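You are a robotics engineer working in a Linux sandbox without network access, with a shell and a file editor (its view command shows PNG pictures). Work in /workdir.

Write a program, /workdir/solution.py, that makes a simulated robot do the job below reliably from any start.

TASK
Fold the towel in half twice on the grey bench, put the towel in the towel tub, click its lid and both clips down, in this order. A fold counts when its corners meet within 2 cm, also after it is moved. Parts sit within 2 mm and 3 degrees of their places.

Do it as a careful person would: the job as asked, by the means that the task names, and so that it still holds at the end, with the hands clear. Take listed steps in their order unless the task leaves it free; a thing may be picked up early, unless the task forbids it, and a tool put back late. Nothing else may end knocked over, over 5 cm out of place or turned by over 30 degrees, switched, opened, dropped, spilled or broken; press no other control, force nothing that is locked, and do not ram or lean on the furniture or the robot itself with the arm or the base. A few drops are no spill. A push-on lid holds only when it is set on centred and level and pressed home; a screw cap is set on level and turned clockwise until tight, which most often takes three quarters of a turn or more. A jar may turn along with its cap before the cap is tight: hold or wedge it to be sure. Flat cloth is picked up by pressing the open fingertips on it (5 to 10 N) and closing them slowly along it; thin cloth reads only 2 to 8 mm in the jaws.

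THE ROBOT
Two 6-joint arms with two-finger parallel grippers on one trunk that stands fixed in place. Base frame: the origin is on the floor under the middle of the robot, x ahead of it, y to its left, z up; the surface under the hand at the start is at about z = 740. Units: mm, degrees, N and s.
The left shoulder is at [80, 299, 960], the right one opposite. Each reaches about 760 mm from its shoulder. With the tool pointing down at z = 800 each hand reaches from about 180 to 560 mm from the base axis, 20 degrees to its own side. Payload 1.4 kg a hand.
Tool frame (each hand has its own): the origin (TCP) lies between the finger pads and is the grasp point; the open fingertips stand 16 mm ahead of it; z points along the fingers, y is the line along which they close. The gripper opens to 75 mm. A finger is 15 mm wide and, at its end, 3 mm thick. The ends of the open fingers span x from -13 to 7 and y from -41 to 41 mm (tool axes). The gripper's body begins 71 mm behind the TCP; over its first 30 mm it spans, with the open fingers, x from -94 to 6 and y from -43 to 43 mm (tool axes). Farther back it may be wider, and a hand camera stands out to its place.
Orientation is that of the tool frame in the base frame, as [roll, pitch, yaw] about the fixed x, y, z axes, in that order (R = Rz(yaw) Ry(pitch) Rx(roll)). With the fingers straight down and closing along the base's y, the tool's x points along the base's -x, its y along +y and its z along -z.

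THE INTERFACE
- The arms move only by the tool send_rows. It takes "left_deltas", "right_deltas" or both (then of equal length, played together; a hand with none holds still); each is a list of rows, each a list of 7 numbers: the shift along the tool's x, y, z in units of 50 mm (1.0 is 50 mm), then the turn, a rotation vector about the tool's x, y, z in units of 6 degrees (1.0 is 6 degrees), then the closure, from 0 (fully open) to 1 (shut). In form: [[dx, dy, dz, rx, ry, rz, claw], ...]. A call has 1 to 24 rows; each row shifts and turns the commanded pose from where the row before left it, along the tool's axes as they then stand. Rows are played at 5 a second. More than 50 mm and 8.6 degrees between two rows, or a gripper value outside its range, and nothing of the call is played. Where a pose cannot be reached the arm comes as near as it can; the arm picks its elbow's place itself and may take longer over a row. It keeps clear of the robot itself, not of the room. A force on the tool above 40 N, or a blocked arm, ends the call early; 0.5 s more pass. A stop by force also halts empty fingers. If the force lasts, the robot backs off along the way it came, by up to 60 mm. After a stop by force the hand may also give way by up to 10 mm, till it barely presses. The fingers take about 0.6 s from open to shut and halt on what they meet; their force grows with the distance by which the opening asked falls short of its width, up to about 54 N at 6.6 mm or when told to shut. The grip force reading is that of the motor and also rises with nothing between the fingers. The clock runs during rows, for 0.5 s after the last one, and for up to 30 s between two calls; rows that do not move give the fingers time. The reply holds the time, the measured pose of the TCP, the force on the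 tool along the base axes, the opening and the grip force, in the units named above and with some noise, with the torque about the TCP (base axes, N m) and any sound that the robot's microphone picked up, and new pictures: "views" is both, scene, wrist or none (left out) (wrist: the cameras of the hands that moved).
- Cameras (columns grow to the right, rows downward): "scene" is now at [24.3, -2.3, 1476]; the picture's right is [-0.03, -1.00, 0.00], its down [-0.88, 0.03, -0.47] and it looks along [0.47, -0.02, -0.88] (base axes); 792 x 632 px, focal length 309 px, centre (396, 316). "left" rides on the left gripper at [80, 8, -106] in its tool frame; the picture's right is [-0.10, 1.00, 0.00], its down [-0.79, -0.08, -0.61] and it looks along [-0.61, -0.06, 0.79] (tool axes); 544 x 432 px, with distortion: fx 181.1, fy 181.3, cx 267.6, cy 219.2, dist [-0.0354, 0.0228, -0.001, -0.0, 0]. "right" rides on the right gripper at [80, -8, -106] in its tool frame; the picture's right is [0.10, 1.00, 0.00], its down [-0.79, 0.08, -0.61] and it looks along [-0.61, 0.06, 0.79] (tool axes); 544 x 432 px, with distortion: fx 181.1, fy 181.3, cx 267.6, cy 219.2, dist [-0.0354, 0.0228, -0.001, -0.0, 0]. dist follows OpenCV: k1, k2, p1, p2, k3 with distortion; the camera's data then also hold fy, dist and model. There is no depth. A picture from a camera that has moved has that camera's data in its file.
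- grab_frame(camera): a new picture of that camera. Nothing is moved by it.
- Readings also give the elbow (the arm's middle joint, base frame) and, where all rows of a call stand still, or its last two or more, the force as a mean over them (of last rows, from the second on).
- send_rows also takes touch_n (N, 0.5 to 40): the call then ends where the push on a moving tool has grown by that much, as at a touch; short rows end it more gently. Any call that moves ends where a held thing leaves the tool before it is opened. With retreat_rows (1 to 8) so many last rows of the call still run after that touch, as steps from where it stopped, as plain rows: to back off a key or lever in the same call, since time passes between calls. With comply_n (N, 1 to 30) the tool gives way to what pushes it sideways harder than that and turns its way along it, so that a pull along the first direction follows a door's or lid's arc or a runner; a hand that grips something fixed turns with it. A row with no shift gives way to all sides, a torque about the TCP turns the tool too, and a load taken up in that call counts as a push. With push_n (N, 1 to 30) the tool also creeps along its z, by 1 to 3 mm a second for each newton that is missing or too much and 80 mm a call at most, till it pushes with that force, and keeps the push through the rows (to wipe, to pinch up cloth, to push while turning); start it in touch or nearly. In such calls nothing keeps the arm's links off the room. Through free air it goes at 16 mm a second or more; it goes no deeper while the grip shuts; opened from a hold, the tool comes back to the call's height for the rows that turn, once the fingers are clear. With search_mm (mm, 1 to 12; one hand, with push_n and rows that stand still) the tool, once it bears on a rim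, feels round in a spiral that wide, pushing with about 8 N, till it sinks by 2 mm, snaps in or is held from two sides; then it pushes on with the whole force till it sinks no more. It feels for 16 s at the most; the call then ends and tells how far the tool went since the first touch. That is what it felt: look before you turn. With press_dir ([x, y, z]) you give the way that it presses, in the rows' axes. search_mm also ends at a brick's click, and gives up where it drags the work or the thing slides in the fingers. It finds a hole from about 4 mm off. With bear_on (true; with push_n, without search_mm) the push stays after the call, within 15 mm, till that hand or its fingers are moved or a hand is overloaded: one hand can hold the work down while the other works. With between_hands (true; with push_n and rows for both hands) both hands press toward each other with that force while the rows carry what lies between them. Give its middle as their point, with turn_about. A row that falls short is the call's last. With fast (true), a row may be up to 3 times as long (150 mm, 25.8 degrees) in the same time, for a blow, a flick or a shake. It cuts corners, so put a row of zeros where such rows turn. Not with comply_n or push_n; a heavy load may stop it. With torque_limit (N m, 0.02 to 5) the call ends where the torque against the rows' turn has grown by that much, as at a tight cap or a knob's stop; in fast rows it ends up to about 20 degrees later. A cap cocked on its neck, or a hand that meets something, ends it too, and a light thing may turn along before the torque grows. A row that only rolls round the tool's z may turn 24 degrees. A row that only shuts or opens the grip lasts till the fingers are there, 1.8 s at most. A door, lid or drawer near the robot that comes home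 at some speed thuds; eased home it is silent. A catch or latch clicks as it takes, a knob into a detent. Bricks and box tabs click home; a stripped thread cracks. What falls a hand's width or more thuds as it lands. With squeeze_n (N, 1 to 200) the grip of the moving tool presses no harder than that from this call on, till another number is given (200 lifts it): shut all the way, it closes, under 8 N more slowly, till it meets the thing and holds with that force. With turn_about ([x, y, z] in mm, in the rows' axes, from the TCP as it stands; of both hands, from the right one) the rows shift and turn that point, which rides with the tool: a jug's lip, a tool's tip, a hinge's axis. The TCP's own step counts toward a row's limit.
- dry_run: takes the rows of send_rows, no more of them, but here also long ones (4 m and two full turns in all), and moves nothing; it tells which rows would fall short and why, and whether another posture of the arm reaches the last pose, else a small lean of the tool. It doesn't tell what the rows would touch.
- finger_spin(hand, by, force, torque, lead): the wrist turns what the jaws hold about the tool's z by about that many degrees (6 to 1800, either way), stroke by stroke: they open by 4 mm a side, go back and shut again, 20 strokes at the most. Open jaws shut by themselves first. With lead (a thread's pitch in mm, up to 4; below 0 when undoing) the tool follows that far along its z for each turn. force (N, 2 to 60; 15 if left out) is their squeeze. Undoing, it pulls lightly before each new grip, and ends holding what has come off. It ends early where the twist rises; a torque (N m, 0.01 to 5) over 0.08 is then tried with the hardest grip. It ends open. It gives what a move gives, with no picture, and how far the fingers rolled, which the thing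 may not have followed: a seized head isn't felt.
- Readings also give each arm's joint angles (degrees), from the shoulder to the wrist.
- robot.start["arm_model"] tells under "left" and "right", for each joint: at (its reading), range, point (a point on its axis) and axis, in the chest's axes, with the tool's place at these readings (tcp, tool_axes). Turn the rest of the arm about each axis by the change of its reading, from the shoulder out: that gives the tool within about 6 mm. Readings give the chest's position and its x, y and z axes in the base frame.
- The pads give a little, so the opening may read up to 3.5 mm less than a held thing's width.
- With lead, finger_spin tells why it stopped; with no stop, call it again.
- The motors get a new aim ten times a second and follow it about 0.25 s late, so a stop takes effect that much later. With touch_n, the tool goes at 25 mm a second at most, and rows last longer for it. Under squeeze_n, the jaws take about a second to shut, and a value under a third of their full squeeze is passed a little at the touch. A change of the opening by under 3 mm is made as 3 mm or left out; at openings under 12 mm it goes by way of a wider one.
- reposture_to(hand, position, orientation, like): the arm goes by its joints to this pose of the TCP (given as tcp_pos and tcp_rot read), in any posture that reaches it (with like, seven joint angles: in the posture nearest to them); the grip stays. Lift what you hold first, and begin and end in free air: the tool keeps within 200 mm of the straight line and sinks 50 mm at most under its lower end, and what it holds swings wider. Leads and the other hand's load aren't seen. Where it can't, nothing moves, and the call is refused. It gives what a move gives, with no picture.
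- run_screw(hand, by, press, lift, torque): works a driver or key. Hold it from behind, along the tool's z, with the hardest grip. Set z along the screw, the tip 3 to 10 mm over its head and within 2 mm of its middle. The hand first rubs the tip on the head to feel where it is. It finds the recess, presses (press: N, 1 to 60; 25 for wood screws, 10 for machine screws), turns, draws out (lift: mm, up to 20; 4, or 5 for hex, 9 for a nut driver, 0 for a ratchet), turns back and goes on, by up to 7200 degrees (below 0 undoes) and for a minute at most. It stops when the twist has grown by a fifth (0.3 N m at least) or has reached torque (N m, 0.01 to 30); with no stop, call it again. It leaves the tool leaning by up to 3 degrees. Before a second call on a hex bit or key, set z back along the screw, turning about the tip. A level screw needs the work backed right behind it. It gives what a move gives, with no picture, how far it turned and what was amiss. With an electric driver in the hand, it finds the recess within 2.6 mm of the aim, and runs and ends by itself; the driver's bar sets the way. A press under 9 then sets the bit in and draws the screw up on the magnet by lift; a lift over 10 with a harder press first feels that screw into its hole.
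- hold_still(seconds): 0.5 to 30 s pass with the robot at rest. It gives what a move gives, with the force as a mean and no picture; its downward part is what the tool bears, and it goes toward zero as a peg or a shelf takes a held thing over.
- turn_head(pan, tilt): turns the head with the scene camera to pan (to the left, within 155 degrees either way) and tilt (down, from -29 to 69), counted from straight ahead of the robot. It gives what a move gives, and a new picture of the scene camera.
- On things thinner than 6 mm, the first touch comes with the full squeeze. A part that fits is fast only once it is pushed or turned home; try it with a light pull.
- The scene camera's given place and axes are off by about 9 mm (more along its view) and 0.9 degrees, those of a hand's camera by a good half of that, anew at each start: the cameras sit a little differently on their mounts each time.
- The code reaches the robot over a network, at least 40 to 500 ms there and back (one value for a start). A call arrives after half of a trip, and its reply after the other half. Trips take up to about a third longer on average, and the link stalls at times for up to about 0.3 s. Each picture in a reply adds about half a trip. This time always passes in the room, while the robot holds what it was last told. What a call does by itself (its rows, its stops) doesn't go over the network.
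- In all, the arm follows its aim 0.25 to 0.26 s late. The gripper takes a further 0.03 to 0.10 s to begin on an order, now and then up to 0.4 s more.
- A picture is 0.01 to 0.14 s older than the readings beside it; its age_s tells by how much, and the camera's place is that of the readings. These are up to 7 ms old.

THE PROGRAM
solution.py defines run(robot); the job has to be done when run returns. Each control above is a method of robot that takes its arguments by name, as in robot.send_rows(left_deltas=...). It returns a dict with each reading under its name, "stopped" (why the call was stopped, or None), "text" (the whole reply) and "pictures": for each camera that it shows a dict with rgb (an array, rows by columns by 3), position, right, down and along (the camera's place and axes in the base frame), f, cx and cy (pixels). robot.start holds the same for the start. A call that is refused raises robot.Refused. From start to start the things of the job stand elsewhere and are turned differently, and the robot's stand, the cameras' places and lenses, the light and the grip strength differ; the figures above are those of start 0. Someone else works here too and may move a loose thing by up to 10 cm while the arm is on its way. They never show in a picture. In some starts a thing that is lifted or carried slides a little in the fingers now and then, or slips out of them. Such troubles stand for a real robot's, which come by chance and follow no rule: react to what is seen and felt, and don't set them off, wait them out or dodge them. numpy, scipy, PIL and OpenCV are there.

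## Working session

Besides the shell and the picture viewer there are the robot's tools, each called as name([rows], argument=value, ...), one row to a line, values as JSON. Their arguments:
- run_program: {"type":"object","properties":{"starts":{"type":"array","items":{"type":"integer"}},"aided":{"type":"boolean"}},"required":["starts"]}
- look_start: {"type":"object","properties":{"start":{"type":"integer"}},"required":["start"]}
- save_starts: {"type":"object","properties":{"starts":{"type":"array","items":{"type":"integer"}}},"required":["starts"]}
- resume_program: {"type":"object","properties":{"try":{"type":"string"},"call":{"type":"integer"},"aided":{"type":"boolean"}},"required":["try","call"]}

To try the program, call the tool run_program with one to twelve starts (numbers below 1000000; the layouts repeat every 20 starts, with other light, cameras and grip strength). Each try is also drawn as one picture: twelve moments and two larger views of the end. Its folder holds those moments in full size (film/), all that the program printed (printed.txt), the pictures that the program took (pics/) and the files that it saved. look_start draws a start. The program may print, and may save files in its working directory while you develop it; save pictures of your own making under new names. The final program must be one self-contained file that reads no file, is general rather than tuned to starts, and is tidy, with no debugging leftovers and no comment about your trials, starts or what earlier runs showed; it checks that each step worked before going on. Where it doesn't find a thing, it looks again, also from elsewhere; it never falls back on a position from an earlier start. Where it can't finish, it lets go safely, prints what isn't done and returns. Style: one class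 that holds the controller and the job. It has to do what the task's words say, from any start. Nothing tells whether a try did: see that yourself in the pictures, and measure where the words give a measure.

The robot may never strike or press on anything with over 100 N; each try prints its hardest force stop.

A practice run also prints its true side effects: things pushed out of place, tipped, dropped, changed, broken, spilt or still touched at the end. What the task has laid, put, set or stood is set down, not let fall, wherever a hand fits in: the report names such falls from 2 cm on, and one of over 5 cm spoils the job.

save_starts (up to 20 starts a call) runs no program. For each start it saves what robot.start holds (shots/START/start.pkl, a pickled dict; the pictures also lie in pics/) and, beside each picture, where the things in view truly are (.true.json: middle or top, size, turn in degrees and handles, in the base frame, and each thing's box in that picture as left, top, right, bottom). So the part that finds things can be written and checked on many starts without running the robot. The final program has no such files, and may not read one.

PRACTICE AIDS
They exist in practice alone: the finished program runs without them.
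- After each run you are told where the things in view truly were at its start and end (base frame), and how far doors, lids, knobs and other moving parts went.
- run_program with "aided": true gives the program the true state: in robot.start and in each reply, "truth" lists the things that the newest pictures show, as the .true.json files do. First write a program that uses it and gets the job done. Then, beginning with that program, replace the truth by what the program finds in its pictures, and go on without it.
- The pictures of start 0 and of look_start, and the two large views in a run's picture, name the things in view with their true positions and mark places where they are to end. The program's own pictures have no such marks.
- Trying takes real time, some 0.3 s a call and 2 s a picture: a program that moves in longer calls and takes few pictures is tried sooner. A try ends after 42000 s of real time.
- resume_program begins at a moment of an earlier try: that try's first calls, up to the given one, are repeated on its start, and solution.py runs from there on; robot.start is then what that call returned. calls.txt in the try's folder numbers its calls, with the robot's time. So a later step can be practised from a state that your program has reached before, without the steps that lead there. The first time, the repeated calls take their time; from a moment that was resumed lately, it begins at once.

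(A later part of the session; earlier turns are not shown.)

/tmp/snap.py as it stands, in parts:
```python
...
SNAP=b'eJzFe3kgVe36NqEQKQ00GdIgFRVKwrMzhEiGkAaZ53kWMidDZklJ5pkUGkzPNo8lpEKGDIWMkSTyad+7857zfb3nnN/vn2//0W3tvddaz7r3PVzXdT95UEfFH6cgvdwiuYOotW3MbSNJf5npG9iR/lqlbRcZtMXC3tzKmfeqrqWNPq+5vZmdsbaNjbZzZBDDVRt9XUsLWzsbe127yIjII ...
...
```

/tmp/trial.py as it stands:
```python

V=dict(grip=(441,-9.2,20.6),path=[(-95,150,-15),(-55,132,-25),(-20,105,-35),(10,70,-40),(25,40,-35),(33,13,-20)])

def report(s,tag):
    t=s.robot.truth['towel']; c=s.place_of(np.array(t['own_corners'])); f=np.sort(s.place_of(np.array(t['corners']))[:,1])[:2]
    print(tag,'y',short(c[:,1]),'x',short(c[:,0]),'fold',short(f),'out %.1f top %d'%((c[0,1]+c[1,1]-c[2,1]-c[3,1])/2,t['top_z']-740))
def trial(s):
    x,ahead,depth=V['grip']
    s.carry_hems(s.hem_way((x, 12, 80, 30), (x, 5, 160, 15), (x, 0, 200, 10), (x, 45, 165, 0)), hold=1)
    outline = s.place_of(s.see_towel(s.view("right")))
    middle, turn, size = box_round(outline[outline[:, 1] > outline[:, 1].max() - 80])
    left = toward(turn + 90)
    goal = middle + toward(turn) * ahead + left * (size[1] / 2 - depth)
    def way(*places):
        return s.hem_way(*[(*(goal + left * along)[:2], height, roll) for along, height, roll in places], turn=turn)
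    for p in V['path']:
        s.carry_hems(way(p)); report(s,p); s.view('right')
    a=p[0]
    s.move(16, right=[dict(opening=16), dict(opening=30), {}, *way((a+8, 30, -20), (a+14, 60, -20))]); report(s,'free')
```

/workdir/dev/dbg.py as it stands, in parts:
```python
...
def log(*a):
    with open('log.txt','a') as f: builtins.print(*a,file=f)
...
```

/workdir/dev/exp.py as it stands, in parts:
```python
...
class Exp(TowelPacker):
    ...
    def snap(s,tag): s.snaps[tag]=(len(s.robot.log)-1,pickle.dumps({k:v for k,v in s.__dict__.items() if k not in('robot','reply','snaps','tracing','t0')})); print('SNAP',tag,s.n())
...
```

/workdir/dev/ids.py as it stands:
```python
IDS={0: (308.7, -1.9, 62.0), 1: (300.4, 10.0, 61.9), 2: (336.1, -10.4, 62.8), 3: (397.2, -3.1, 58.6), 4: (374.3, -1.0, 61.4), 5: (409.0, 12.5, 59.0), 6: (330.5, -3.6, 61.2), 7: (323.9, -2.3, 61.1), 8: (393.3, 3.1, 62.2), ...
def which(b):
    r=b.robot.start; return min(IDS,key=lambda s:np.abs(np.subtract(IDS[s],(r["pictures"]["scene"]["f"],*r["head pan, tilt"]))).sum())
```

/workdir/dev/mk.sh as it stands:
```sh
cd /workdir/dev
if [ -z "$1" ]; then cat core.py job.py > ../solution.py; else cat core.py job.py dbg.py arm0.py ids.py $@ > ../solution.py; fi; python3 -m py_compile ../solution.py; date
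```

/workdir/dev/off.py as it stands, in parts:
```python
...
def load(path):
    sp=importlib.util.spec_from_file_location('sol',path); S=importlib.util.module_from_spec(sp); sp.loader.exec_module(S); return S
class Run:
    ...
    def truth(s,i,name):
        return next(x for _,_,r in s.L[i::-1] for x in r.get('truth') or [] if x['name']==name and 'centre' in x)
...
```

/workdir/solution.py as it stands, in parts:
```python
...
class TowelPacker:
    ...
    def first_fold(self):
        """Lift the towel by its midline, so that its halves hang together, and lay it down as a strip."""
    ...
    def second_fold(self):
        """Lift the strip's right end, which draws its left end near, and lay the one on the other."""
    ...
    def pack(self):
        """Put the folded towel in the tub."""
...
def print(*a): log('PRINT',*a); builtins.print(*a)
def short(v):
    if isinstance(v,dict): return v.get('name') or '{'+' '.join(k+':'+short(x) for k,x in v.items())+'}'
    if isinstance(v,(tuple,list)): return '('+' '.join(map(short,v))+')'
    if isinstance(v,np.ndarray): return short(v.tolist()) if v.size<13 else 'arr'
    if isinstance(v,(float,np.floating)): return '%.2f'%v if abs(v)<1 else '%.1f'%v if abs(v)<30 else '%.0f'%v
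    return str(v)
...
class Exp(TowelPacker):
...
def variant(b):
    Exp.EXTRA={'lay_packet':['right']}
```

```bash
cd /workdir/dev; python3 n2.py 042; python3 n3.py 042; cat p1.py; python3 p1.py 042 1
```

```text
start lie | F1 | folded spread (side out) | turned | in tub | end | grips z/opening | slides
 160 x |  5  6 |  9 ( -3  -3) | 13 ( -3  -1) | 11 ( -1   7) | 11 top 19 | 7/3.2 8/4.9 | 0 1 pinches 1
 161 x |  7  6 |  8 ( -2   0) |  9 ( -4   1) | 11 ( -2   8) | 10 top 20 | 6/2.8 8/5.0 | 0 1 pinches 1
 163 x |  5  5 |  8 ( -3  -2) | 12 ( -4  -1) |  8 ( -3   6) |  9 top 20 | 8/3.0 9/4.8 | 0 1 pinches 2
 165 a |  5  6 | 10 ( -3  -3) | 13 ( -4  -2) |  8 ( -4   4) |  8 top 19 | 6/3.0 6/5.0 | 0 1 pinches 1
 166 a |  5  5 |  9 ( -4   4) | 11 ( -4   6) | 16 ( -4  12) | 15 top 21 | 8/3.2 8/5.0 | 0 2 pinches 8
 168 a |  7  7 | 16 (  8  -9) | 18 (  7  -7) | 12 (  6  -2) | 13 top 20 | 6/3.1 3/7.3 | 0 1 pinches 4
 169 x |  5  7 | 16 ( -2 -12) | 18 ( -3 -12) | 26 ( -8  -8) | 25 top 25 | 4/2.6 6/4.2 | 0 1 pinches 1
 171 a |  8 10 | 10 ( -0  -2) | 13 ( -2  -1) | 15 ( -4  12) | 15 top 37 | 1/2.7 10/4.8 | 0 1 pinches 3
 172 x |  7  5 |  8 (  1  -2) |  7 (  1  -2) |  8 (  2   2) |  8 top 19 | 4/3.0 6/4.8 | 0 1 pinches 2
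 175 a |  8  5 | 14 (  1  -9) | 17 (  0  -8) |  8 (  0   2) |  8 top 19 | 4/2.9 7/4.9 | 0 2 pinches 1
177 -
 178 x |  8  7 | 22 (  4 -18) | 23 (  4 -16) | 22 (  0  -2) | 22 top 53 | 3/3.0 6/4.4 | 0 2 pinches 1
start lie | after F1: c0-c1, c3-c2 (x y) | at grip: same, z of c0 c1 | hanging c0-c1 c3-c2 | folded: c0 c1 c2 c3 about mean
 160 x | ( -2   2)( -6   0) | ( -3   2)( -6  -1) z  5   3 | ( -6  -1) | (  2   0)(  2  -3)(  2   2)( -4   1) | ( -1   4)(  1   4)( -2  -4)(  3  -2)
 161 x | ( -5   0)( -6  -1) | ( -6   1)( -6  -1) z  9   5 | ( -5  -2) | ( -1   0)(  3  -0)(  1   0)( -4  -0) | (  1   5)( -2   4)( -1  -4)(  2  -4)
 163 x | ( -3  -1)( -5  -1) | ( -4   0)( -5  -1) z  8   4 | ( -5  -2) | (  2   1)(  2  -3)(  0   2)( -4   1) | ( -0   4)( -0   3)( -2  -3)(  2  -3)
 165 a | ( -3   1)( -6  -1) | ( -4   2)( -6   0) z  8   5 | ( -6  -1) | (  2   3)(  2  -6)(  2   2)( -4   1) | ( -2   4)( -2  -0)( -0  -2)(  4  -1)
 166 a | ( -3   0)( -5   0) | ( -5   2)( -5  -1) z 13   4 | ( -4   0) | (  1   4)(  3   0)(  0  -2)( -4  -2) | ( -1   6)( -3   6)(  1  -6)(  3  -5)
 168 a | ( -4   0)( -7  -2) | ( -3   0)( -7  -1) z  4   3 | ( -8  -1) | ( -4  -3)( -3  -6)(  8   5)( -0   4) | (  5   0)(  2  -1)( -8   1)(  0   0)
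 169 x | ( -5  -1)( -7  -2) | ( -6  -2)( -7  -2) z  6   3 | ( -7  -2) | ( -1  -5)(  3  -7)(  3   8)( -4   5) | ( -1 -16)( -7   9)(  3   3)(  5   5)
 171 a | ( -6  -2)(-10  -2) | ( -8   0)(-10  -1) z-11 -11 | ( -9  -2) | ( -1   4)(  1  -5)(  4   2)( -5  -0) | (  1   7)( -3   6)( -2  -6)(  5  -6)
 172 x | ( -5   2)( -5  -2) | ( -5   2)( -5  -2) z  7   4 | ( -5  -2) | ( -0   1)( -0  -3)(  4   1)( -2   0) | (  0   3)(  2  -0)( -4  -0)(  1  -2)
 175 a | ( -5  -2)( -5   0) | ( -6  -1)( -5   0) z  7   3 | ( -5  -1) | ( -2  -2)(  1  -7)(  3   5)( -2   4) | (  3   2)( -2   0)( -2  -2)(  1   0)
177 -
 178 x | ( -5  -2)( -7  -2) | ( -6  -2)( -6  -2) z  7   3 | ( -7  -2) | ( -4  -8)( -1 -10)(  5  10)( -1   8) | (  6 -12)( -5   8)( -3  -2)(  2   4)
# midline pinches: where the tips stood before (mm beyond the midline, away from the robot) against the outcome
import sys,re,glob,numpy as np
rows=[]
for d in sorted(glob.glob('/workdir/runs/0[23]?_start*')):
    try: txt=open(d+'/log.txt').read()
    except Exception: continue
    b=int(d.split('/')[-1][:3]); last={}; n=0; after=0
    if b<int(sys.argv[1]): continue
    for l in txt.split('\n'):
        if re.match(r'#\d+ t\d+ r\d+ pinch +l.* r\(',l): n+=1; after=2
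        m=re.match(r' +see_pinch \((\w+) \((\S+) (\S+) ([^)]+)\) ([^)]+)\)',l)
        if m:
            h=m[1]; u,v,notch,o=map(float,m.groups()[1:]); sd=1 if h=='left' else -1
            ln,off=(u,v+sd*{'left':4.3,'right':1.3}[h]*(b==35)) if b>=35 else (u+v,(u-v)/2)
            if after:
                after-=1; good=o>=1.5 and ln>=last[h][0]-38 and abs(off)<=5.5 and notch<=13
                rows.append((h,n,-sd*last[h][1],last[h][0],good,-sd*off,ln,notch,o,d[-12:]))
            last[h]=ln,off
for h in('left','right'):
  for first in(True,False):
    print(h,'first' if first else 'later',end=': ')
    for lo,hi in((-30,-5),(-5,-3),(-3,-1.5),(-1.5,0),(0,1.5),(1.5,3),(3,30)):
        g=[r[4] for r in rows if r[0]==h and (r[1]==1)==first and lo<=r[2]<hi]; print(f'[{lo},{hi}) {sum(g)}/{len(g)}',end='  ')
    print()
if len(sys.argv)>2:
  for r in rows:
    if r[1]==1 and not r[4]: print(r[0],'before %.1f %.0f after %.1f %.0f notch %.0f o %.1f'%(r[2],r[3],*r[5:9]),r[9])
left first: [-30,-5) 0/0  [-5,-3) 0/0  [-3,-1.5) 0/0  [-1.5,0) 0/0  [0,1.5) 0/0  [1.5,3) 0/0  [3,30) 0/0  
left later: [-30,-5) 0/0  [-5,-3) 0/0  [-3,-1.5) 0/0  [-1.5,0) 0/0  [0,1.5) 0/0  [1.5,3) 0/0  [3,30) 0/0  
right first: [-30,-5) 0/0  [-5,-3) 0/0  [-3,-1.5) 0/0  [-1.5,0) 0/0  [0,1.5) 0/0  [1.5,3) 0/0  [3,30) 0/0  
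right later: [-30,-5) 0/0  [-5,-3) 0/0  [-3,-1.5) 0/0  [-1.5,0) 0/0  [0,1.5) 0/0  [1.5,3) 0/0  [3,30) 0/0  
```

```bash
cd /workdir/dev; sed -i "s#runs/0\[23\]?_start#runs/0[2-9]?_start#" p1.py; python3 p1.py 42 1; for s in 177 166 168 171; do echo == $s; grep -E "see_pinch|smooth|drag_towel \(" ../runs/042_start$s/log.txt | cut -c1-100 | awk '{printf "%s;", $0} END {print ""}' | sed 's/  */ /g; s/see_pinch //g' | cut -c1-2500; done
```

```text
left first: [-30,-5) 0/0  [-5,-3) 0/0  [-3,-1.5) 0/0  [-1.5,0) 3/7  [0,1.5) 1/5  [1.5,3) 0/0  [3,30) 0/0  
left later: [-30,-5) 0/0  [-5,-3) 0/0  [-3,-1.5) 1/1  [-1.5,0) 1/7  [0,1.5) 9/13  [1.5,3) 0/0  [3,30) 0/0  
right first: [-30,-5) 0/0  [-5,-3) 0/0  [-3,-1.5) 0/0  [-1.5,0) 2/2  [0,1.5) 8/10  [1.5,3) 0/0  [3,30) 0/0  
right later: [-30,-5) 0/0  [-5,-3) 0/0  [-3,-1.5) 0/0  [-1.5,0) 5/6  [0,1.5) 9/15  [1.5,3) 0/0  [3,30) 0/0  
left before 0.5 293 after 0.3 254 notch 7 o 2.0 042_start160
left before -0.2 287 after 1.7 251 notch 20 o 2.0 042_start163
right before 0.4 282 after -6.9 228 notch 29 o 1.8 042_start166
left before 0.9 291 after -13.1 287 notch -5 o 0.0 042_start168
left before 0.2 292 after 0.5 253 notch 10 o 1.9 042_start169
left before -0.2 292 after 1.3 256 notch 24 o 1.8 042_start171
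right before 0.5 297 after -18.4 265 notch 8 o 1.2 042_start171
left before -0.8 292 after -10.6 220 notch 24 o 1.8 042_start172
left before 1.2 288 after 3.6 249 notch 23 o 1.9 042_start177
left before -1.1 293 after -0.5 254 notch 10 o 1.9 042_start178
== 177
 (left (289 2.4 -3.7) 39); (right (293 0.75 1.6) 39); (left (288 -1.2 -4.0) 39); (left (249 -3.6 23.4) 1.9); (right (259 -2.1 4.1) 1.9); (left (282 -4.0 9.5) 39); (right (293 2.2 1.9) 39); (left (282 0.25 13.2) 39); (right (292 0.48 2.3) 39); (left (278 15.1 7.7) 0.00); (right (254 -0.79 9.3) 1.9); (left (287 -2.2 3.1) 39); (right (292 -0.47 3.7) 38); (left (287 0.23 6.8) 39); (left (253 -5.1 25.6) 1.9); (right (257 -2.9 7.1) 1.9); (left (286 -1.8 18.9) 39); (right (289 0.47 4.2) 40); (left (286 0.91 19.1) 39); (left (280 15.5 13.9) 0.00); (right (255 -1.4 10.8) 1.9); (left (291 -3.3 18.5) 39); (right (289 -0.29 5.4) 38); (left (289 0.41 19.2) 39); (left (257 -4.1 23.6) 1.9); (right (262 -2.1 3.4) 1.9); (left (283 2.7 1.9) 39); (right (293 0.16 2.5) 39); (left (282 0.79 2.1) 39); (left (257 -5.6 32) 1.7); (right (262 -1.6 4.1) 1.9); (left (285 -1.6 21.0) 39); (right (293 -0.70 1.1) 39); (left (284 -2.3 21.2) 39); (left (283 0.58 20.8) 39); (left (251 -7.5 26.5) 1.9); (right (262 -2.9 4.0) 1.9); (left (299 -1.1 -13.3) 39); (right (293 0.29 1.2) 39); (left (284 10.0 -11.2) 0.00); (right (254 -2.2 9.4) 1.9);
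== 166
 (left (293 2.1 2.3) 38); (right (286 4.4 0.17) 39); (left (295 -3.0 2.2) 38); (right (286 2.7 0.31) 39); (left (294 0.99 2.1) 38); (right (282 0.39 1.0) 39); (left (257 -1.5 2.0) 1.8); (right (228 -6.9 28.8) 1.8); (left (286 -1.4 8.0) 39); (right (280 3.9 1.2) 38); (left (286 1.5 7.7) 39); (right (281 2.6 0.72) 39); (left (286 -2.3 8.2) 39); (right (278 1.3 1.5) 39); (left (287 1.9 7.4) 39); (right (276 0.13 1.5) 39); (left (254 -1.1 7.1) 1.8); (right (238 -0.00 27.3) 1.4); (left (282 -4.1 10.7) 39); (right (274 1.8 4.0) 39); (left (284 -0.85 7.8) 39); (right (273 0.80 3.1) 39); (left (252 -1.4 9.6) 2.2); (right (263 -1.8 23.6) 1.8); (left (285 -2.2 6.2) 39); (right (275 3.3 2.4) 38); (left (285 -0.55 6.4) 39); (right (272 1.7 3.2) 38); (right (270 0.56 2.7) 38); (left (246 -1.4 15.2) 2.2); (right (292 10.8 -11.0) 0.00); (left (281 1.7 5.0) 39); (right (281 0.10 0.23) 39); (left (281 -0.70 5.4) 39); (left (254 -0.67 4.6) 1.8); (right (249 1.9 21.4) 1.8); (left (283 -2.1 5.9) 39); (right (281 -0.10 9.2) 39); (left (283 -0.91 7.1) 39); (left (249 -1.1 9.3) 1.8); (right (259 -1.4 20.6) 1.8); (left (284 -1.2 3.9) 39); (right (281 3.7 4.1) 39); (right (277 1.8 4.3) 39); (right (276 0.58 4.4) 39); (left (251 -1.5 5.8) 1.8); (right (251 1.6 10.6) 1.4); (left (282 -1.9 4.6) 38); (right (284 0.02 7.2) 39); (left (282 -1.2 4.9) 38); (left (280 -1.6 7.3) 38); (left (281 0.29 5.0) 38); (left (250 -1.4 6.7) 1.8); (right (254 1.0 12.5) 1.8);
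== 168
 (left (291 2.1 3.1) 38); (right (295 0.39 1.5) 39); (left (291 -0.87 3.5) 38); (left (287 13.1 -5.1) 0.00); (right (260 -1.5 9.3) 1.8); (left (288 -2.0 4.4) 39); (right (296 2.4 -1.00) 39); (left (288 -0.51 3.8) 39); (right (296 0.28 -0.93) 39); (left (258 -4.2 7.2) 2.1); (right (264 -1.2 3.3) 1.8); (left (288 -1.8 3.5) 39); (right (294 0.63 1.1) 39); (left (288 -0.61 3.3) 39); (left (283 17.4 -6.9) 0.00); (right (257 -0.48 8.7) 1.8); (left (290 -1.4 3.7) 39); (right (294 -1.4 0.23) 39); (left (290 -2.6 3.9) 39); (right (294 -0.40 0.49) 39); (left (289 1.6 3.7) 39); (left (289 -0.45 3.0) 39); (left (258 -2.2 6.0) 1.8); (right (263 -1.8 2.8) 1.8);
== 171
 (left (292 -2.3 4.2) 38); (right (297 0.48 2.6) 39); (left (292 -1.3 3.5) 38); (left (292 0.17 2.8) 38); (left (256 -1.3 24.0) 1.8); (right (265 -18.4 8.2) 1.2); (left (285 -0.40 8.8) 39); (right (297 -0.70 0.70) 39); (left (278 15.8 -2.7) 0.00); (right (260 1.7 6.0) 1.8); (left (287 -3.8 4.9) 39); (right (292 0.16 1.1) 39); (left (286 -0.44 4.4) 39); (left (253 -3.2 8.4) 1.8); (right (262 0.63 5.7) 1.8);
```

```bash
cd /workdir/dev; sed -n 256,272p job.py; cat t_f1.py; grep -n "PINCH_" core_034.py core_032.py core_029.py; cat go.sh res.py; ls ../runs | awk -F_ '$1>=36 && $1<=41'; for d in ../runs/03[6-9]_* ../runs/04[01]_*; do echo $d; cat $d/printed.txt | cut -c1-200 | tail -12; done
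```

```text
    def first_fold(self):
        """Lift the towel by its midline, so that its halves hang together, and lay it down as a strip."""
        self.approach_towel()
        self.draw_near()
        self.pinch_midline()
        tips = {hand: self.place_of(self.pose(hand)[0]) for hand in HANDS}
        insets = {"right": PINCH_INSET + 4 - OVERHANG}
        insets["left"] = insets["right"] + np.linalg.norm(tips["left"] - tips["right"])
        start = self.near_limit()

        def at(hand, x, height, inset=None):
            p = self.spot(x, insets[hand] if inset is None else inset, height)
            return self.waypoint(hand, p, self.bench[1] - 90 * SIDE[hand])

        self.move(20, hold=1, **{hand: [dict(force=NO_FORCE), at(hand, x, 90, inset), at(hand, x - 25, 150, inset),
                                        at(hand, start, 155)] for hand, (x, inset, _) in tips.items()})

def report(s,tag):
    c=np.array(s.robot.truth['towel']['own_corners']); print(tag,'c0-c1',short((c[0]-c[1])[:2]),'c3-c2',short((c[3]-c[2])[:2]),'diag %.1f'%(np.linalg.norm(c[0]-c[2])-np.linalg.norm(c[1]-c[3])))
def trial(s):
    s.sides={h:s.see_side(s.view(h)) for h in HANDS}
    s.move(hold=1,**{h:dict(R=turned(Z*V.get('yaw',0))@s.aim[h]['R']) for h in HANDS})
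    s.press_midline(); report(s,'pressed'); s.pinch(*HANDS); report(s,'pinched')
    print([short((s.see_pinch(h),s.opening(h))) for h in HANDS])
    s.approach_towel=s.draw_near=s.pinch_midline=int
    if V.get('keep'):
        w=TowelPacker.waypoint; Exp.waypoint=lambda s,h,p,yaw,*a:w(s,h,p,yaw+V['keep'],*a)
    Exp.see_folded=Exp.park=lambda *a:0
    s.first_fold(); report(s,'laid')
core_034.py:50:PINCH_INSET = 39.0
core_034.py:51:PINCH_OPENING = 40.0
core_034.py:52:PINCH_FORCE = 8.0
core_032.py:50:PINCH_INSET = 39.0
core_032.py:51:PINCH_OPENING = 40.0
core_032.py:52:PINCH_FORCE = 8.0
core_029.py:50:PINCH_INSET = 39.0
core_029.py:51:PINCH_OPENING = 40.0
core_029.py:52:PINCH_FORCE = 8.0
# go.sh RUN CALL trial.py 'dict(...)'
cd /workdir/dev; (echo; echo "V=$4"; cat $3) > /tmp/trial.py; python3 res.py $1 $2 /tmp/trial.py
# res.py RUN CALL trial.py : debug build that restores the controller's state at that call and runs trial(s)
import sys,pickle,base64,zlib,os
run,call,f=sys.argv[1],int(sys.argv[2]),sys.argv[3]
L,snaps=pickle.load(open(f'/workdir/runs/{run}/log.pkl','rb')); k=max(k for k in snaps if k<=call)
open('/tmp/snap.py','w').write("import base64,zlib\nSNAP=%r\ndef variant(b):\n    b.__dict__.update(pickle.loads(zlib.decompress(base64.b64decode(SNAP)))); Exp.run=trial\n"%base64.b64encode(zlib.compress(snaps[k])))
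os.system(f'sh /workdir/dev/mk.sh {f} /tmp/snap.py')
036_start155
037_start151
038_start151
039_start151
040_start151
041_start135
../runs/036_start155
0 hand (438 194 15.7) y (228 211 231 228) x (376 372 364 358) out -9.9 top 25
5 hand (437 197 17.0) y (229 212 232 229) x (374 371 363 357) out -9.9 top 26
10 hand (437 202 16.1) y (232 216 235 232) x (372 370 362 356) out -9.4 top 26
15 hand (437 207 16.4) y (237 220 239 236) x (372 370 362 356) out -8.9 top 26
20 hand (437 212 16.2) y (241 225 244 241) x (372 370 362 355) out -9.4 top 26
25 hand (437 217 16.6) y (246 230 249 246) x (372 370 362 356) out -9.4 top 26
30 hand (437 222 16.8) y (251 234 253 250) x (371 370 362 355) out -8.9 top 26
35 hand (437 227 16.7) y (255 239 258 255) x (371 370 362 355) out -9.4 top 26
40 hand (437 232 16.6) y (260 244 263 260) x (371 370 361 355) out -9.4 top 26
45 hand (437 237 16.9) y (265 249 267 264) x (371 370 361 355) out -8.4 top 26
../runs/037_start151
pressed c0-c1 (-296 -13.0) c3-c2 (-295 -6.0) diag 5.0
pinched c0-c1 (-262 -9.0) c3-c2 (-258 -9.0) diag 2.8
['((254 -2.0 9.4) 1.9)', '((263 0.14 5.3) 1.9)']
laid c0-c1 (-2.0 -3.0) c3-c2 (-6.0 -3.0) diag 6.0
../runs/038_start151
pressed c0-c1 (-296 -13.0) c3-c2 (-294 -6.0) diag 5.7
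pinched c0-c1 (-261 -13.0) c3-c2 (-260 -12.0) diag 9.0
['((257 -1.5 6.8) 2.1)', '((262 2.6 7.0) 2.1)']
laid c0-c1 (-7.0 -9.0) c3-c2 (-9.0 -8.0) diag 16.9
../runs/039_start151
pressed c0-c1 (-296 -13.0) c3-c2 (-295 -6.0) diag 5.0
pinched c0-c1 (-262 -12.0) c3-c2 (-259 -11.0) diag 6.2
['((256 -1.2 8.9) 1.9)', '((263 1.2 6.2) 2.1)']
laid c0-c1 (-10.0 -4.0) c3-c2 (-5.0 -4.0) diag 7.7
../runs/040_start151
pressed c0-c1 (-296 -13.0) c3-c2 (-295 -6.0) diag 5.0
pinched c0-c1 (-256 -6.0) c3-c2 (-252 -6.0) diag -3.0
['((249 0.05 10.3) 1.9)', '((256 -2.1 6.2) 1.9)']
laid c0-c1 (-2.0 -2.0) c3-c2 (-8.0 0.00) diag 2.0
../runs/041_start135
(-95, 150, -15) y (130 125 232 227) x (363 372 367 361) fold (52 59) out -102.0 top 162
(-55, 132, -25) y (174 168 232 227) x (364 372 367 361) fold (60 64) out -58.5 top 144
(-20, 105, -35) y (214 207 232 227) x (367 375 367 361) fold (70 71) out -18.9 top 113
(10, 70, -40) y (239 232 232 227) x (368 375 367 361) fold (71 73) out 6.1 top 78
(25, 40, -35) y (253 242 232 227) x (372 375 367 361) fold (71 75) out 18.1 top 50
(33, 13, -20) y (259 251 234 228) x (365 373 367 361) fold (73 80) out 24.1 top 25
free y (261 252 233 228) x (363 369 368 361) fold (72 78) out 26.0 top 24
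```

```bash
cd /workdir/dev; cat pm.py; ls ../runs/042_start177/pics | grep png | head -20 | tr '\n' ' '; grep -n "" ../runs/042_start177/log.txt | sed -n 1,45p | cut -c1-200
```

```text
# montage by call index: pm.py cols crop(l,t,r,b|-) scale run:idx[,idx..] ...   idx may be "name+k": k-th picture after ...
import sys,pickle,numpy as np
from PIL import Image,ImageDraw
cols=int(sys.argv[1]); crop=None if sys.argv[2]=='-' else tuple(map(int,sys.argv[2].split(','))); sc=float(sys.argv[3]); ims=[]
for a in sys.argv[4:]:
    r,ix=a.split(':'); b,s=r.split('/'); L=pickle.load(open(f'/workdir/runs/{b}_start{s}/log.pkl','rb'))[0]
    for i in map(int,ix.split(',')):
        while not L[i][2].get('pictures'): i+=1
        n,p=list(L[i][2]['pictures'].items())[0]; im=Image.fromarray(np.uint8(p['rgb']))
        if n=='scene': im=im.crop((210,170,560,448)).resize((544,432),Image.BICUBIC)
        if crop: im=im.crop(crop) if n!='scene' else im.resize((crop[2]-crop[0],crop[3]-crop[1]))
        im=im.resize((int(im.width*sc),int(im.height*sc)),Image.BICUBIC); ImageDraw.Draw(im).text((3,3),f'{s} #{i} {n}',fill='red'); ims.append(im)
w,h=ims[0].size; W=Image.new('RGB',(w*cols,h*((len(ims)+cols-1)//cols)))
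for i,im in enumerate(ims): W.paste(im,(i%cols*w,i//cols*h))
W.save('/workdir/pics/z.png')
000_left.png 000_right.png 000_scene.png 002_scene.png 005_left.png 006_right.png 013_left.png 014_right.png 017_left.png 018_right.png 020_left.png 023_left.png 024_right.png 028_left.png 029_right.png 036_left.png 037_right.png 044_left.png 045_right.png 052_left.png 1:#1 t4 r14 park  l(261 559 240) e2 o75.0 r(260 -559 242) e2 o75.0 | d 280 294 352 351 x456 c0(268 -328 743) c3(301 23.0 741) top 764 tub(607 186 769 -84 0) lid(346 156 750 -89 0) clips 100 100
2:    refine (scene (lid) 0.83)(351 149 0.00 -0.00 -0.00 91)
3:    refine (scene (tub) 0.88)(610 178 96)
4:    refine (left (lid towel) 0.71)(343 147 -0.01 -0.00 0.00 91)
5:    refine (right (lid towel) 0.83)(342 153 -0.00 -0.01 0.00 91)
6:#3 t12 r37 hover  l(438 -37 54) e3 o39.1 r(404 -307 52) e2 o39.1 | 
7:    refine (left (towel) 0.46)
8:    refine (right (towel) 0.63)
9:    see_side (left 288)
10:    see_side (right 281)
11:    find_bench_end ((400 -408 740) -0.75)
12:#6 t17 r57 drag_towel  l(408 100 110) e2 o39.1 r(529 -255 74) e3 o75.0 | 
13:#7 t22 r105 drag_towel  r(560 -261 27.8) e3 o75.0 | d 294 296 353 358 x464 c0(290 -344 743) c3(311 9.0 741) top 746
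14:#8 t23 r109 drag_towel  r(404 -310 71) e2 o75.0 | 
15:#9 t28 r121 hover  l(443 -50 53) e2 o39.1 r(424 -313 54) e3 o39.1 | 
16:    see_side (left 288)
17:    see_side (right 296)
18:#12 t31 r147 press  l(451 -48 1.2) e4 o39.1 r(432 -320 2.7) e2 o39.1 | 
19:    see_side (left 289)
20:    see_pinch (left (289 2.4 -3.7) 39)
21:    see_side (right 293)
22:    see_pinch (right (293 0.75 1.6) 39)
23:#15 t35 r193 press  l(456 -47 1.8) e2 o39.1 | 
24:    see_side (left 288)
25:    see_pinch (left (288 -1.2 -4.0) 39)
26:#17 t40 r275 pinch  l(455 -46 1.4) e2 o1.9 r(432 -321 2.7) e1 o1.9 | d 260 254 358 358 x443 c0(312 -346 744) c3(326 12.0 741) top 770
27:    see_side (left 249)
28:    see_pinch (left (249 -3.6 23.4) 1.9)
29:    see_side (right 259)
30:    see_pinch (right (259 -2.1 4.1) 1.9)
31:#20 t44 r328 release  l(456 -45 47) e4 o55.2 r(432 -322 50) e1 o54.6 | d 293 273 357 355 x456 c0(304 -347 744) c3(317 10.0 741) top 764
32:#21 t46 r332 hover  l(449 -43 48) e3 o39.3 r(435 -319 51) e1 o38.6 | 
33:    see_side (left 267)
34:    see_side (right 293)
35:#24 t51 r350 drag_towel  l(420 96 110) e2 o39.3 r(342 -108 72) e2 o72.5 | 
36:#25 t56 r388 drag_towel  r(294 -107 30) e1 o72.5 | d 293 287 357 354 x460 c0(269 -352 744) c3(263 5.0 741) top 754
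37:#26 t58 r393 drag_towel  r(443 -316 71) e1 o72.5 | 
38:#27 t62 r405 hover  l(435 -44 53) e3 o39.3 r(442 -317 54) e3 o38.6 | 
39:    see_side (left 282)
40:    see_side (right 292)
41:#30 t67 r421 drag_towel  l(404 97 110) e2 o39.3 r(523 -106 74) e4 o72.5 | 
42:#31 t72 r447 drag_towel  r(551 -107 26.8) e5 o72.5 | d 293 289 353 357 x460 c0(297 -339 744) c3(304 14.0 741) top 752
43:#32 t74 r451 drag_towel  r(407 -316 71) e1 o72.5 | 
44:#33 t78 r466 hover  l(425 -37 56) e5 o39.3 r(410 -315 54) e3 o38.6 | 
45:    see_side (left 282)
```

```bash
cd /workdir/dev; for s in 163 168 171 172 177 160 161 165; do grep -m1 -E " pinch +l" ../runs/042_start$s/log.txt | cut -c1-80; done; python3 - <<'E'
import re,os
a=[]
for s in (163,168,171,172,177,160):
    k=int(re.search(r'#(\d+) t\d+ r\d+ pinch +l',open(f'/workdir/runs/042_start{s}/log.txt').read())[1])
    import pickle
    L=pickle.load(open(f'/workdir/runs/042_start{s}/log.pkl','rb'))[0]
    j=max(i for i in range(k) if 'left' in (L[i][2].get('pictures') or {}))
    a.append(f'042/{s}:{j},{k}')
os.system('python3 pm.py 4 130,150,410,330 1.4 '+' '.join(a))
E
```

```text
#18 t40 r262 pinch  l(412 -71 0.55) e2 o2.0 r(417 -345 2.7) e2 o1.9 | d 258 259 
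#17 t45 r343 pinch  l(429 19.0 0.72) e5 o0.0 r(442 -257 3.3) e2 o1.8 | d 259 293
#19 t42 r300 pinch  l(405 -21.5 -0.79) e3 o1.8 r(415 -293 1.3) e5 o1.2 | d 267 2
#17 t44 r344 pinch  l(384 16.9 2.1) e3 o1.8 r(366 -261 1.9) e1 o1.8 | d 264 224 
#17 t40 r275 pinch  l(455 -46 1.4) e2 o1.9 r(432 -321 2.7) e1 o1.9 | d 260 254 3
#17 t41 r289 pinch  l(410 26.7 1.4) e2 o2.0 r(425 -246 3.4) e2 o2.0 | d 261 257 
#18 t46 r306 pinch  l(407 29.1 -0.29) e3 o1.8 r(420 -244 1.9) e2 o1.8 | d 259 25
#15 t41 r259 pinch  l(435 86 2.1) e2 o1.7 r(430 -192 2.3) e1 o2.0 | d 260 257 35
```

View /workdir/pics/z.png

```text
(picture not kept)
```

```bash
cd /workdir/dev; cat > res2.py <<'E'
# res2.py trial.py 'dict(...)' RUN:CALL ... : like res.py for several moments, told apart by the robot's time
import sys,pickle,base64,zlib,os
S={}
for a in sys.argv[3:]:
    run,call=a.split(':'); call=int(call); b,s=run.split('/')
    L,snaps=pickle.load(open(f'/workdir/runs/{b}_start{s}/log.pkl','rb')); k=max(k for k in snaps if k<=call)
    S[(L[call][2]['t'],*L[call][2]['right_tcp_pos'])]=base64.b64encode(zlib.compress(snaps[k])); print(a,k)
open('/tmp/trial.py','w').write('\nV=%s\n'%sys.argv[2]+open(sys.argv[1]).read())
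open('/tmp/snap.py','w').write("import base64,zlib\nSNAP=%r\ndef variant(b):\n    now=np.r_[b.robot.start['t'],b.robot.start['right_tcp_pos']]\n    b.__dict__.update(pickle.loads(zlib.decompress(base64.b64decode(SNAP[min(SNAP,key=lambda k:np.abs(now-k).sum())])))); Exp.run=trial\n"%S)
os.system('sh /workdir/dev/mk.sh /tmp/trial.py /tmp/snap.py')
E
cat > t_n1.py <<'E'

from scipy.spatial.distance import pdist
def report(s,tag):
    t=s.robot.truth['towel']; c=np.array(t['own_corners']); print(tag,'c0-c1',short((c[0]-c[1])[:2]),'c3-c2',short((c[3]-c[2])[:2]),'spread %d top %d'%(pdist(c).max(),t['top_z']-740))
def trial(s):
    s.approach_towel=s.draw_near=s.pinch_midline=int
    s.first_fold(); report(s,'laid'); s.second_fold(); report(s,'second'); s.pack(); report(s,'tub')
E
python3 res2.py t_n1.py '{}' 042/163:18 042/177:17; ls -la ../solution.py
```

```text
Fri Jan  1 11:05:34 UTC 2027
042/163:18 18
042/177:17 17
-rw-r--r-- 1 agent agent 98679 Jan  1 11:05 ../solution.py
```

resume_program(try="042_start163", call=18, aided=true)

```text
start 163: the program ran to its end; ended at 161 s after 44 calls; force stops 0; side effects: none; picture: runs/043_start163/film.png
truly, at the start (base frame, mm): towel middle [463.0, -212.0, 742.0], its own corners [[319.0, -388.0, 743.0], [600.0, -389.0, 741.0], [613.0, -38.0, 741.0], [318.0, -35.0, 741.0]], 95% lying open; grey bench top [519.0, 250.0, 740.0], turned -90.0 degrees; towel tub top [652.0, 154.0, 744.0], turned 69.0 degrees; towel tub middle [652.0, 154.0, 769.0], turned 69.0 degrees; blue tub lid middle [389.0, 155.0, 758.0], turned -90.0 degrees; right tub clip middle [389.0, 22.0, 754.0], turned to 99.9 degrees (shut 0.0, open 100.0); crumpled t-shirt middle [422.0, 445.0, 770.0], its own corners (two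 of the hem, then the upper outer ends) [[345.0, 465.0, 742.0], [411.0, 416.0, 744.0], [410.0, 359.0, 741.0], [367.0, 534.0, 741.0]], the middle of its top edge [521.0, 420.0, 749.0], 18% lying open; left tub clip middle [389.0, 288.0, 754.0], turned to 99.9 degrees (shut 0.0, open 100.0); folded orange t-shirt middle [422.0, 735.0, 771.0], turned -89.0 degrees; folded orange t-shirt middle [431.0, 728.0, 750.0], turned -91.0 degrees
truly, at the end (base frame, mm): towel middle [397.0, -134.0, 748.0], its own corners [[471.0, -47.0, 750.0], [469.0, -49.0, 745.0], [463.0, -53.0, 752.0], [471.0, -54.0, 750.0]], 26% lying open; grey bench top [519.0, 250.0, 740.0], turned -90.0 degrees; towel tub top [404.0, -128.0, 744.0], turned 91.0 degrees; towel tub middle [404.0, -128.0, 769.0], turned 91.0 degrees; blue tub lid middle [389.0, 155.0, 758.0], turned -90.0 degrees; crumpled t-shirt middle [422.0, 445.0, 770.0], its own corners (two of the hem, then the upper outer ends) [[345.0, 465.0, 742.0], [411.0, 416.0, 744.0], [410.0, 359.0, 741.0], [367.0, 534.0, 741.0]], the middle of its top edge [521.0, 420.0, 749.0], 18% lying open; folded orange t-shirt middle [422.0, 735.0, 771.0], turned -89.0 degrees; folded orange t-shirt middle [431.0, 728.0, 750.0], turned -91.0 degrees; left tub clip middle [389.0, 288.0, 754.0], turned to 99.9 degrees (shut 0.0, open 100.0)
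truly, parts that move: right tub clip turns from 0 (shut) to 100 (open) degrees: 99.9 at the start, 99.9 to 99.9 on the way, 99.9 at the end; left tub clip turns from 0 (shut) to 100 (open) degrees: 99.9 at the start, 99.9 to 99.9 on the way, 99.9 at the end
laid c0-c1 (-6.0 -4.0) c3-c2 (-10.0 -4.0) spread 361 top 17
second c0-c1 (-1.0 8.0) c3-c2 (-11.0 -5.0) spread 16 top 21
tub c0-c1 (2.0 2.0) c3-c2 (8.0 -1.0) spread 10 top 22
```

resume_program(try="042_start177", call=17, aided=true)

```text
start 177: the program ran to its end; ended at 171 s after 48 calls; force stops 0; side effects: none; picture: runs/044_start177/film.png
truly, at the start (base frame, mm): towel middle [428.0, -167.0, 742.0], its own corners [[268.0, -328.0, 743.0], [547.0, -357.0, 741.0], [594.0, -9.0, 741.0], [301.0, 23.0, 741.0]], 94% lying open; grey bench top [469.0, 250.0, 740.0], turned -90.0 degrees; towel tub top [607.0, 186.0, 744.0], turned -84.0 degrees; towel tub middle [607.0, 186.0, 769.0], turned -84.0 degrees; blue tub lid middle [346.0, 156.0, 758.0], turned -89.0 degrees; crumpled t-shirt middle [372.0, 445.0, 770.0], its own corners (two of the hem, then the upper outer ends) [[295.0, 465.0, 742.0], [361.0, 416.0, 744.0], [360.0, 359.0, 741.0], [317.0, 534.0, 741.0]], the middle of its top edge [471.0, 420.0, 749.0], 18% lying open; right tub clip middle [349.0, 23.0, 754.0], turned to 99.9 degrees (shut 0.0, open 100.0); left tub clip middle [343.0, 288.0, 754.0], turned to 99.9 degrees (shut 0.0, open 100.0); folded orange t-shirt middle [372.0, 735.0, 771.0], turned -89.0 degrees; folded orange t-shirt middle [381.0, 728.0, 750.0], turned -91.0 degrees
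truly, at the end (base frame, mm): towel middle [389.0, -150.0, 748.0], its own corners [[454.0, -58.0, 750.0], [456.0, -64.0, 745.0], [442.0, -61.0, 750.0], [460.0, -62.0, 751.0]], 26% lying open; grey bench top [469.0, 250.0, 740.0], turned -90.0 degrees; towel tub top [395.0, -136.0, 744.0], turned -89.0 degrees; towel tub middle [395.0, -136.0, 769.0], turned -89.0 degrees; blue tub lid middle [346.0, 156.0, 758.0], turned -89.0 degrees; crumpled t-shirt middle [372.0, 445.0, 770.0], its own corners (two of the hem, then the upper outer ends) [[295.0, 465.0, 742.0], [361.0, 416.0, 744.0], [360.0, 359.0, 741.0], [317.0, 534.0, 741.0]], the middle of its top edge [471.0, 420.0, 749.0], 18% lying open; folded orange t-shirt middle [372.0, 735.0, 771.0], turned -89.0 degrees; folded orange t-shirt middle [381.0, 728.0, 750.0], turned -91.0 degrees; left tub clip middle [343.0, 288.0, 754.0], turned to 99.9 degrees (shut 0.0, open 100.0)
truly, parts that move: right tub clip turns from 0 (shut) to 100 (open) degrees: 99.9 at the start, 99.9 to 99.9 on the way, 99.9 at the end; left tub clip turns from 0 (shut) to 100 (open) degrees: 99.9 at the start, 99.9 to 99.9 on the way, 99.9 at the end
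laid c0-c1 (-3.0 -5.0) c3-c2 (-17.0 -5.0) spread 363 top 19
second c0-c1 (0.00 11.0) c3-c2 (-18.0 -5.0) spread 21 top 30
tub c0-c1 (-2.0 6.0) c3-c2 (18.0 -1.0) spread 18 top 25
```

```bash
cd /workdir/dev; ls -tr | tr '\n' ' '; echo; grep -n "INSET" *.py | grep -v "job\|core\|clean" | cut -c1-170 | head -20; grep -n "PINCH_INSET =" *.py; cat dbg.py 2>/dev/null | head -80; cat mk.sh
```

```text
kin.py e1.py mont.py e2.py a1.py vis.py a2.py base1.py arm0.py e3.py base0.py e4.py a3.py a5.py a7.py a6.py a8.py a4.py grip.pkl a9.py poses.pkl ids.py e5.py e6.py r1.py e7.py a11.py a10.py lid.py e8.py sl.sh exp.py e9.py fake.py tw.sh b1.py b2.py b3.py b4.py core_old.py mk.sh ed.py smoke.py b5.py core_013.py job_013.py v2.py smoke2.py c.py pl.sh pm.py d1.py v3.py d2.py d3.py v4.py core_017.py job_017.py v1.py core_018.py job_018.py sm.py cl.py fb.py mv.py core_019.py job_019.py f2.py f3.py f1.py f4.py core_020.py job_020.py rel.py f5.py res.py t1.py h1.py h2.py t2.py core_025.py job_025.py v5.py v6.py mv2.py core_028.py job_028.py g1.py g2.py g3.py scenes.pkl g4.py g5.py g6.py off.py core_029.py job_029.py clean_030.py t_pat.py st.py f6.py bm.py core_032.py job_032.py f7.py dbg.py mock.py core_034.py job_034.py n3.py n4.py n5.py pp.py core_035.py job_035.py t_taut.py n6.py n7.py t_f1.py go.sh t_f2.py n8.py n9.py core.py job.py n2.py core_042.py job_042.py p1.py res2.py t_n1.py 
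clean_030.py:50:PINCH_INSET = 39.0
core.py:50:PINCH_INSET = 39.0
core_013.py:48:PINCH_INSET = {"left": 30.0, "right": 40.0}
core_017.py:48:PINCH_INSET = {"left": 30.0, "right": 40.0}
core_018.py:48:PINCH_INSET = 39.0
core_019.py:49:PINCH_INSET = 39.0
core_020.py:50:PINCH_INSET = 39.0
core_025.py:50:PINCH_INSET = 39.0
core_028.py:50:PINCH_INSET = 39.0
core_029.py:50:PINCH_INSET = 39.0
core_032.py:50:PINCH_INSET = 39.0
core_034.py:50:PINCH_INSET = 39.0
core_035.py:50:PINCH_INSET = 39.0
core_042.py:50:PINCH_INSET = 39.0


import pickle,time,builtins,traceback,sys
np.set_printoptions(precision=1,suppress=True,linewidth=200)
def log(*a):
    with open('log.txt','a') as f: builtins.print(*a,file=f)
def print(*a): log('PRINT',*a); builtins.print(*a)
def short(v):
    if isinstance(v,dict): return v.get('name') or '{'+' '.join(k+':'+short(x) for k,x in v.items())+'}'
    if isinstance(v,(tuple,list)): return '('+' '.join(map(short,v))+')'
    if isinstance(v,np.ndarray): return short(v.tolist()) if v.size<13 else 'arr'
    if isinstance(v,(float,np.floating)): return '%.2f'%v if abs(v)<1 else '%.1f'%v if abs(v)<30 else '%.0f'%v
    return str(v)
class Rec:
    def __init__(s,r): s.r=r; s.start=dict(r.start); s.start.setdefault('arm_model',ARM0); s.Refused=r.Refused; s.log=[('start',{},s.start)]; s.truth={}; s.note(s.start)
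    def note(s,r):
        for x in r.get('truth') or []: s.truth[x['name']]=x
    def __getattr__(s,n):
        def f(**k):
            r=getattr(s.r,n)(**k); s.log.append((n,k,r)); s.note(r)
            e=[l[:150].replace('; the commanded pose is now the measured one','').replace(', approached as far as the arm can','') for l in r['text'].split('\n') if not l.startswith(('left_','right_','chest','t:','head','stops so')) and 'joints allow' not in l]
            if any(e) and n!='grab_frame': log('   >>',len(s.log)-1,e)
            return r
        return f
class Exp(TowelPacker):
    EXTRA={}
    def __init__(s,robot):
        super().__init__(Rec(robot)); s.t0=time.time(); s.snaps={}; s.last={}
    def tell(s):
        T=s.robot.truth; o={}
        if 'towel' in T:
            c=np.array(T['towel']['own_corners']); d=lambda i,j:int(np.linalg.norm(c[i]-c[j]))
            o['tw']='d %d %d %d %d x%d c0%s c3%s top %d'%(d(0,1),d(3,2),d(0,3),d(1,2),max(d(0,2),d(1,3)),short(c[0]),short(c[3]),T['towel']['top_z'])
        if 'towel tub' in T: t=T['towel tub']; o['tub']='tub'+short(t['centre']+[t['yaw'],t['tilt']])
        if all(k in T for k in('towel tub','blue tub lid','left tub clip','right tub clip')):
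            l,a,c=[T[k] for k in('blue tub lid','left tub clip','right tub clip')]; m=(np.array(a['pivot'])+c['pivot'])/2; r=m-[*t['centre'][:2],799]
            o['lid']=('lid-tub'+short([*r,wrapped(l['yaw']-t['yaw'],180),l['tilt']]) if np.linalg.norm(r)<60 else 'lid'+short([*m,l['yaw'],l['tilt']]))+' clips %.0f %.0f'%(a['now'],c['now'])
        out=[v for k,v in o.items() if s.last.get(k)!=v]; s.last=o; return ' '.join(out)
    def move(s,*a,**k):
        r=super().move(*a,**k); f=sys._getframe(1); hs=[h for h in HANDS if h in k]
        while f.f_code.co_name in('travel','g','carry_hems'): f=f.f_back
        name=f.f_code.co_name
        for c in s.EXTRA.get(name,()): s.robot.grab_frame(camera=c)
        s.snaps[len(s.robot.log)-1]=pickle.dumps({k:v for k,v in s.__dict__.items() if k not in('robot','reply','snaps','tracing','t0','last')})
        log('#%d t%.0f r%.0f %s'%(len(s.robot.log)-1,s.reply['t'],time.time()-s.t0,name),'' if r else 'LOST',*['%s%s e%.0f o%.1f'%(h[0],short(s.pose(h)[0]-Z*740),np.linalg.norm(s.pose(h)[0]-s.aim[h]['p']),s.opening(h)) for h in hs],'|',s.tell())
        return r
def wrap(n,show):
    def g(s,*a,**k):
        r=getattr(TowelPacker,n)(s,*a,**k); log('   ',n,show(s,a,r)); return r
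    setattr(Exp,n,g)
wrap('refine',lambda s,a,r:short((a[0],a[1],r))+''.join(short(s.state[s.slots[t]]) for t in a[1] if t!='towel'))
wrap('see_pinch',lambda s,a,r:short((a[0],r,s.opening(a[0]))))
wrap('see_side',lambda s,a,r:short((a[0],np.linalg.norm(r[0]-r[1]))))
wrap('find_bench_end',lambda s,a,r:short(s.bench))
wrap('see_folded',lambda s,a,r:short(s.hems))
_box=box_round
def box_round(o):
    r=_box(o); log('    box',short(r)); return r
wrap('take_hems',lambda s,a,r:short(r))
wrap('take_packet',lambda s,a,r:short((s.drape,s.hem_tilt)))
def run(robot):
    b=Exp(robot)
    try:
        variant(b); b.run()
        if b.robot.truth: b.robot.grab_frame(camera='scene'); b.last={}; log('END',b.tell())
    except Exception as e: log(traceback.format_exc()); print('CRASH',repr(e)[:200])
    finally: b.save()
Exp.save=lambda s:pickle.dump((s.robot.log,s.snaps),open('log.pkl','wb'))
cd /workdir/dev
if [ -z "$1" ]; then cat core.py job.py > ../solution.py; else cat core.py job.py dbg.py arm0.py ids.py $@ > ../solution.py; fi; python3 -m py_compile ../solution.py; date
```

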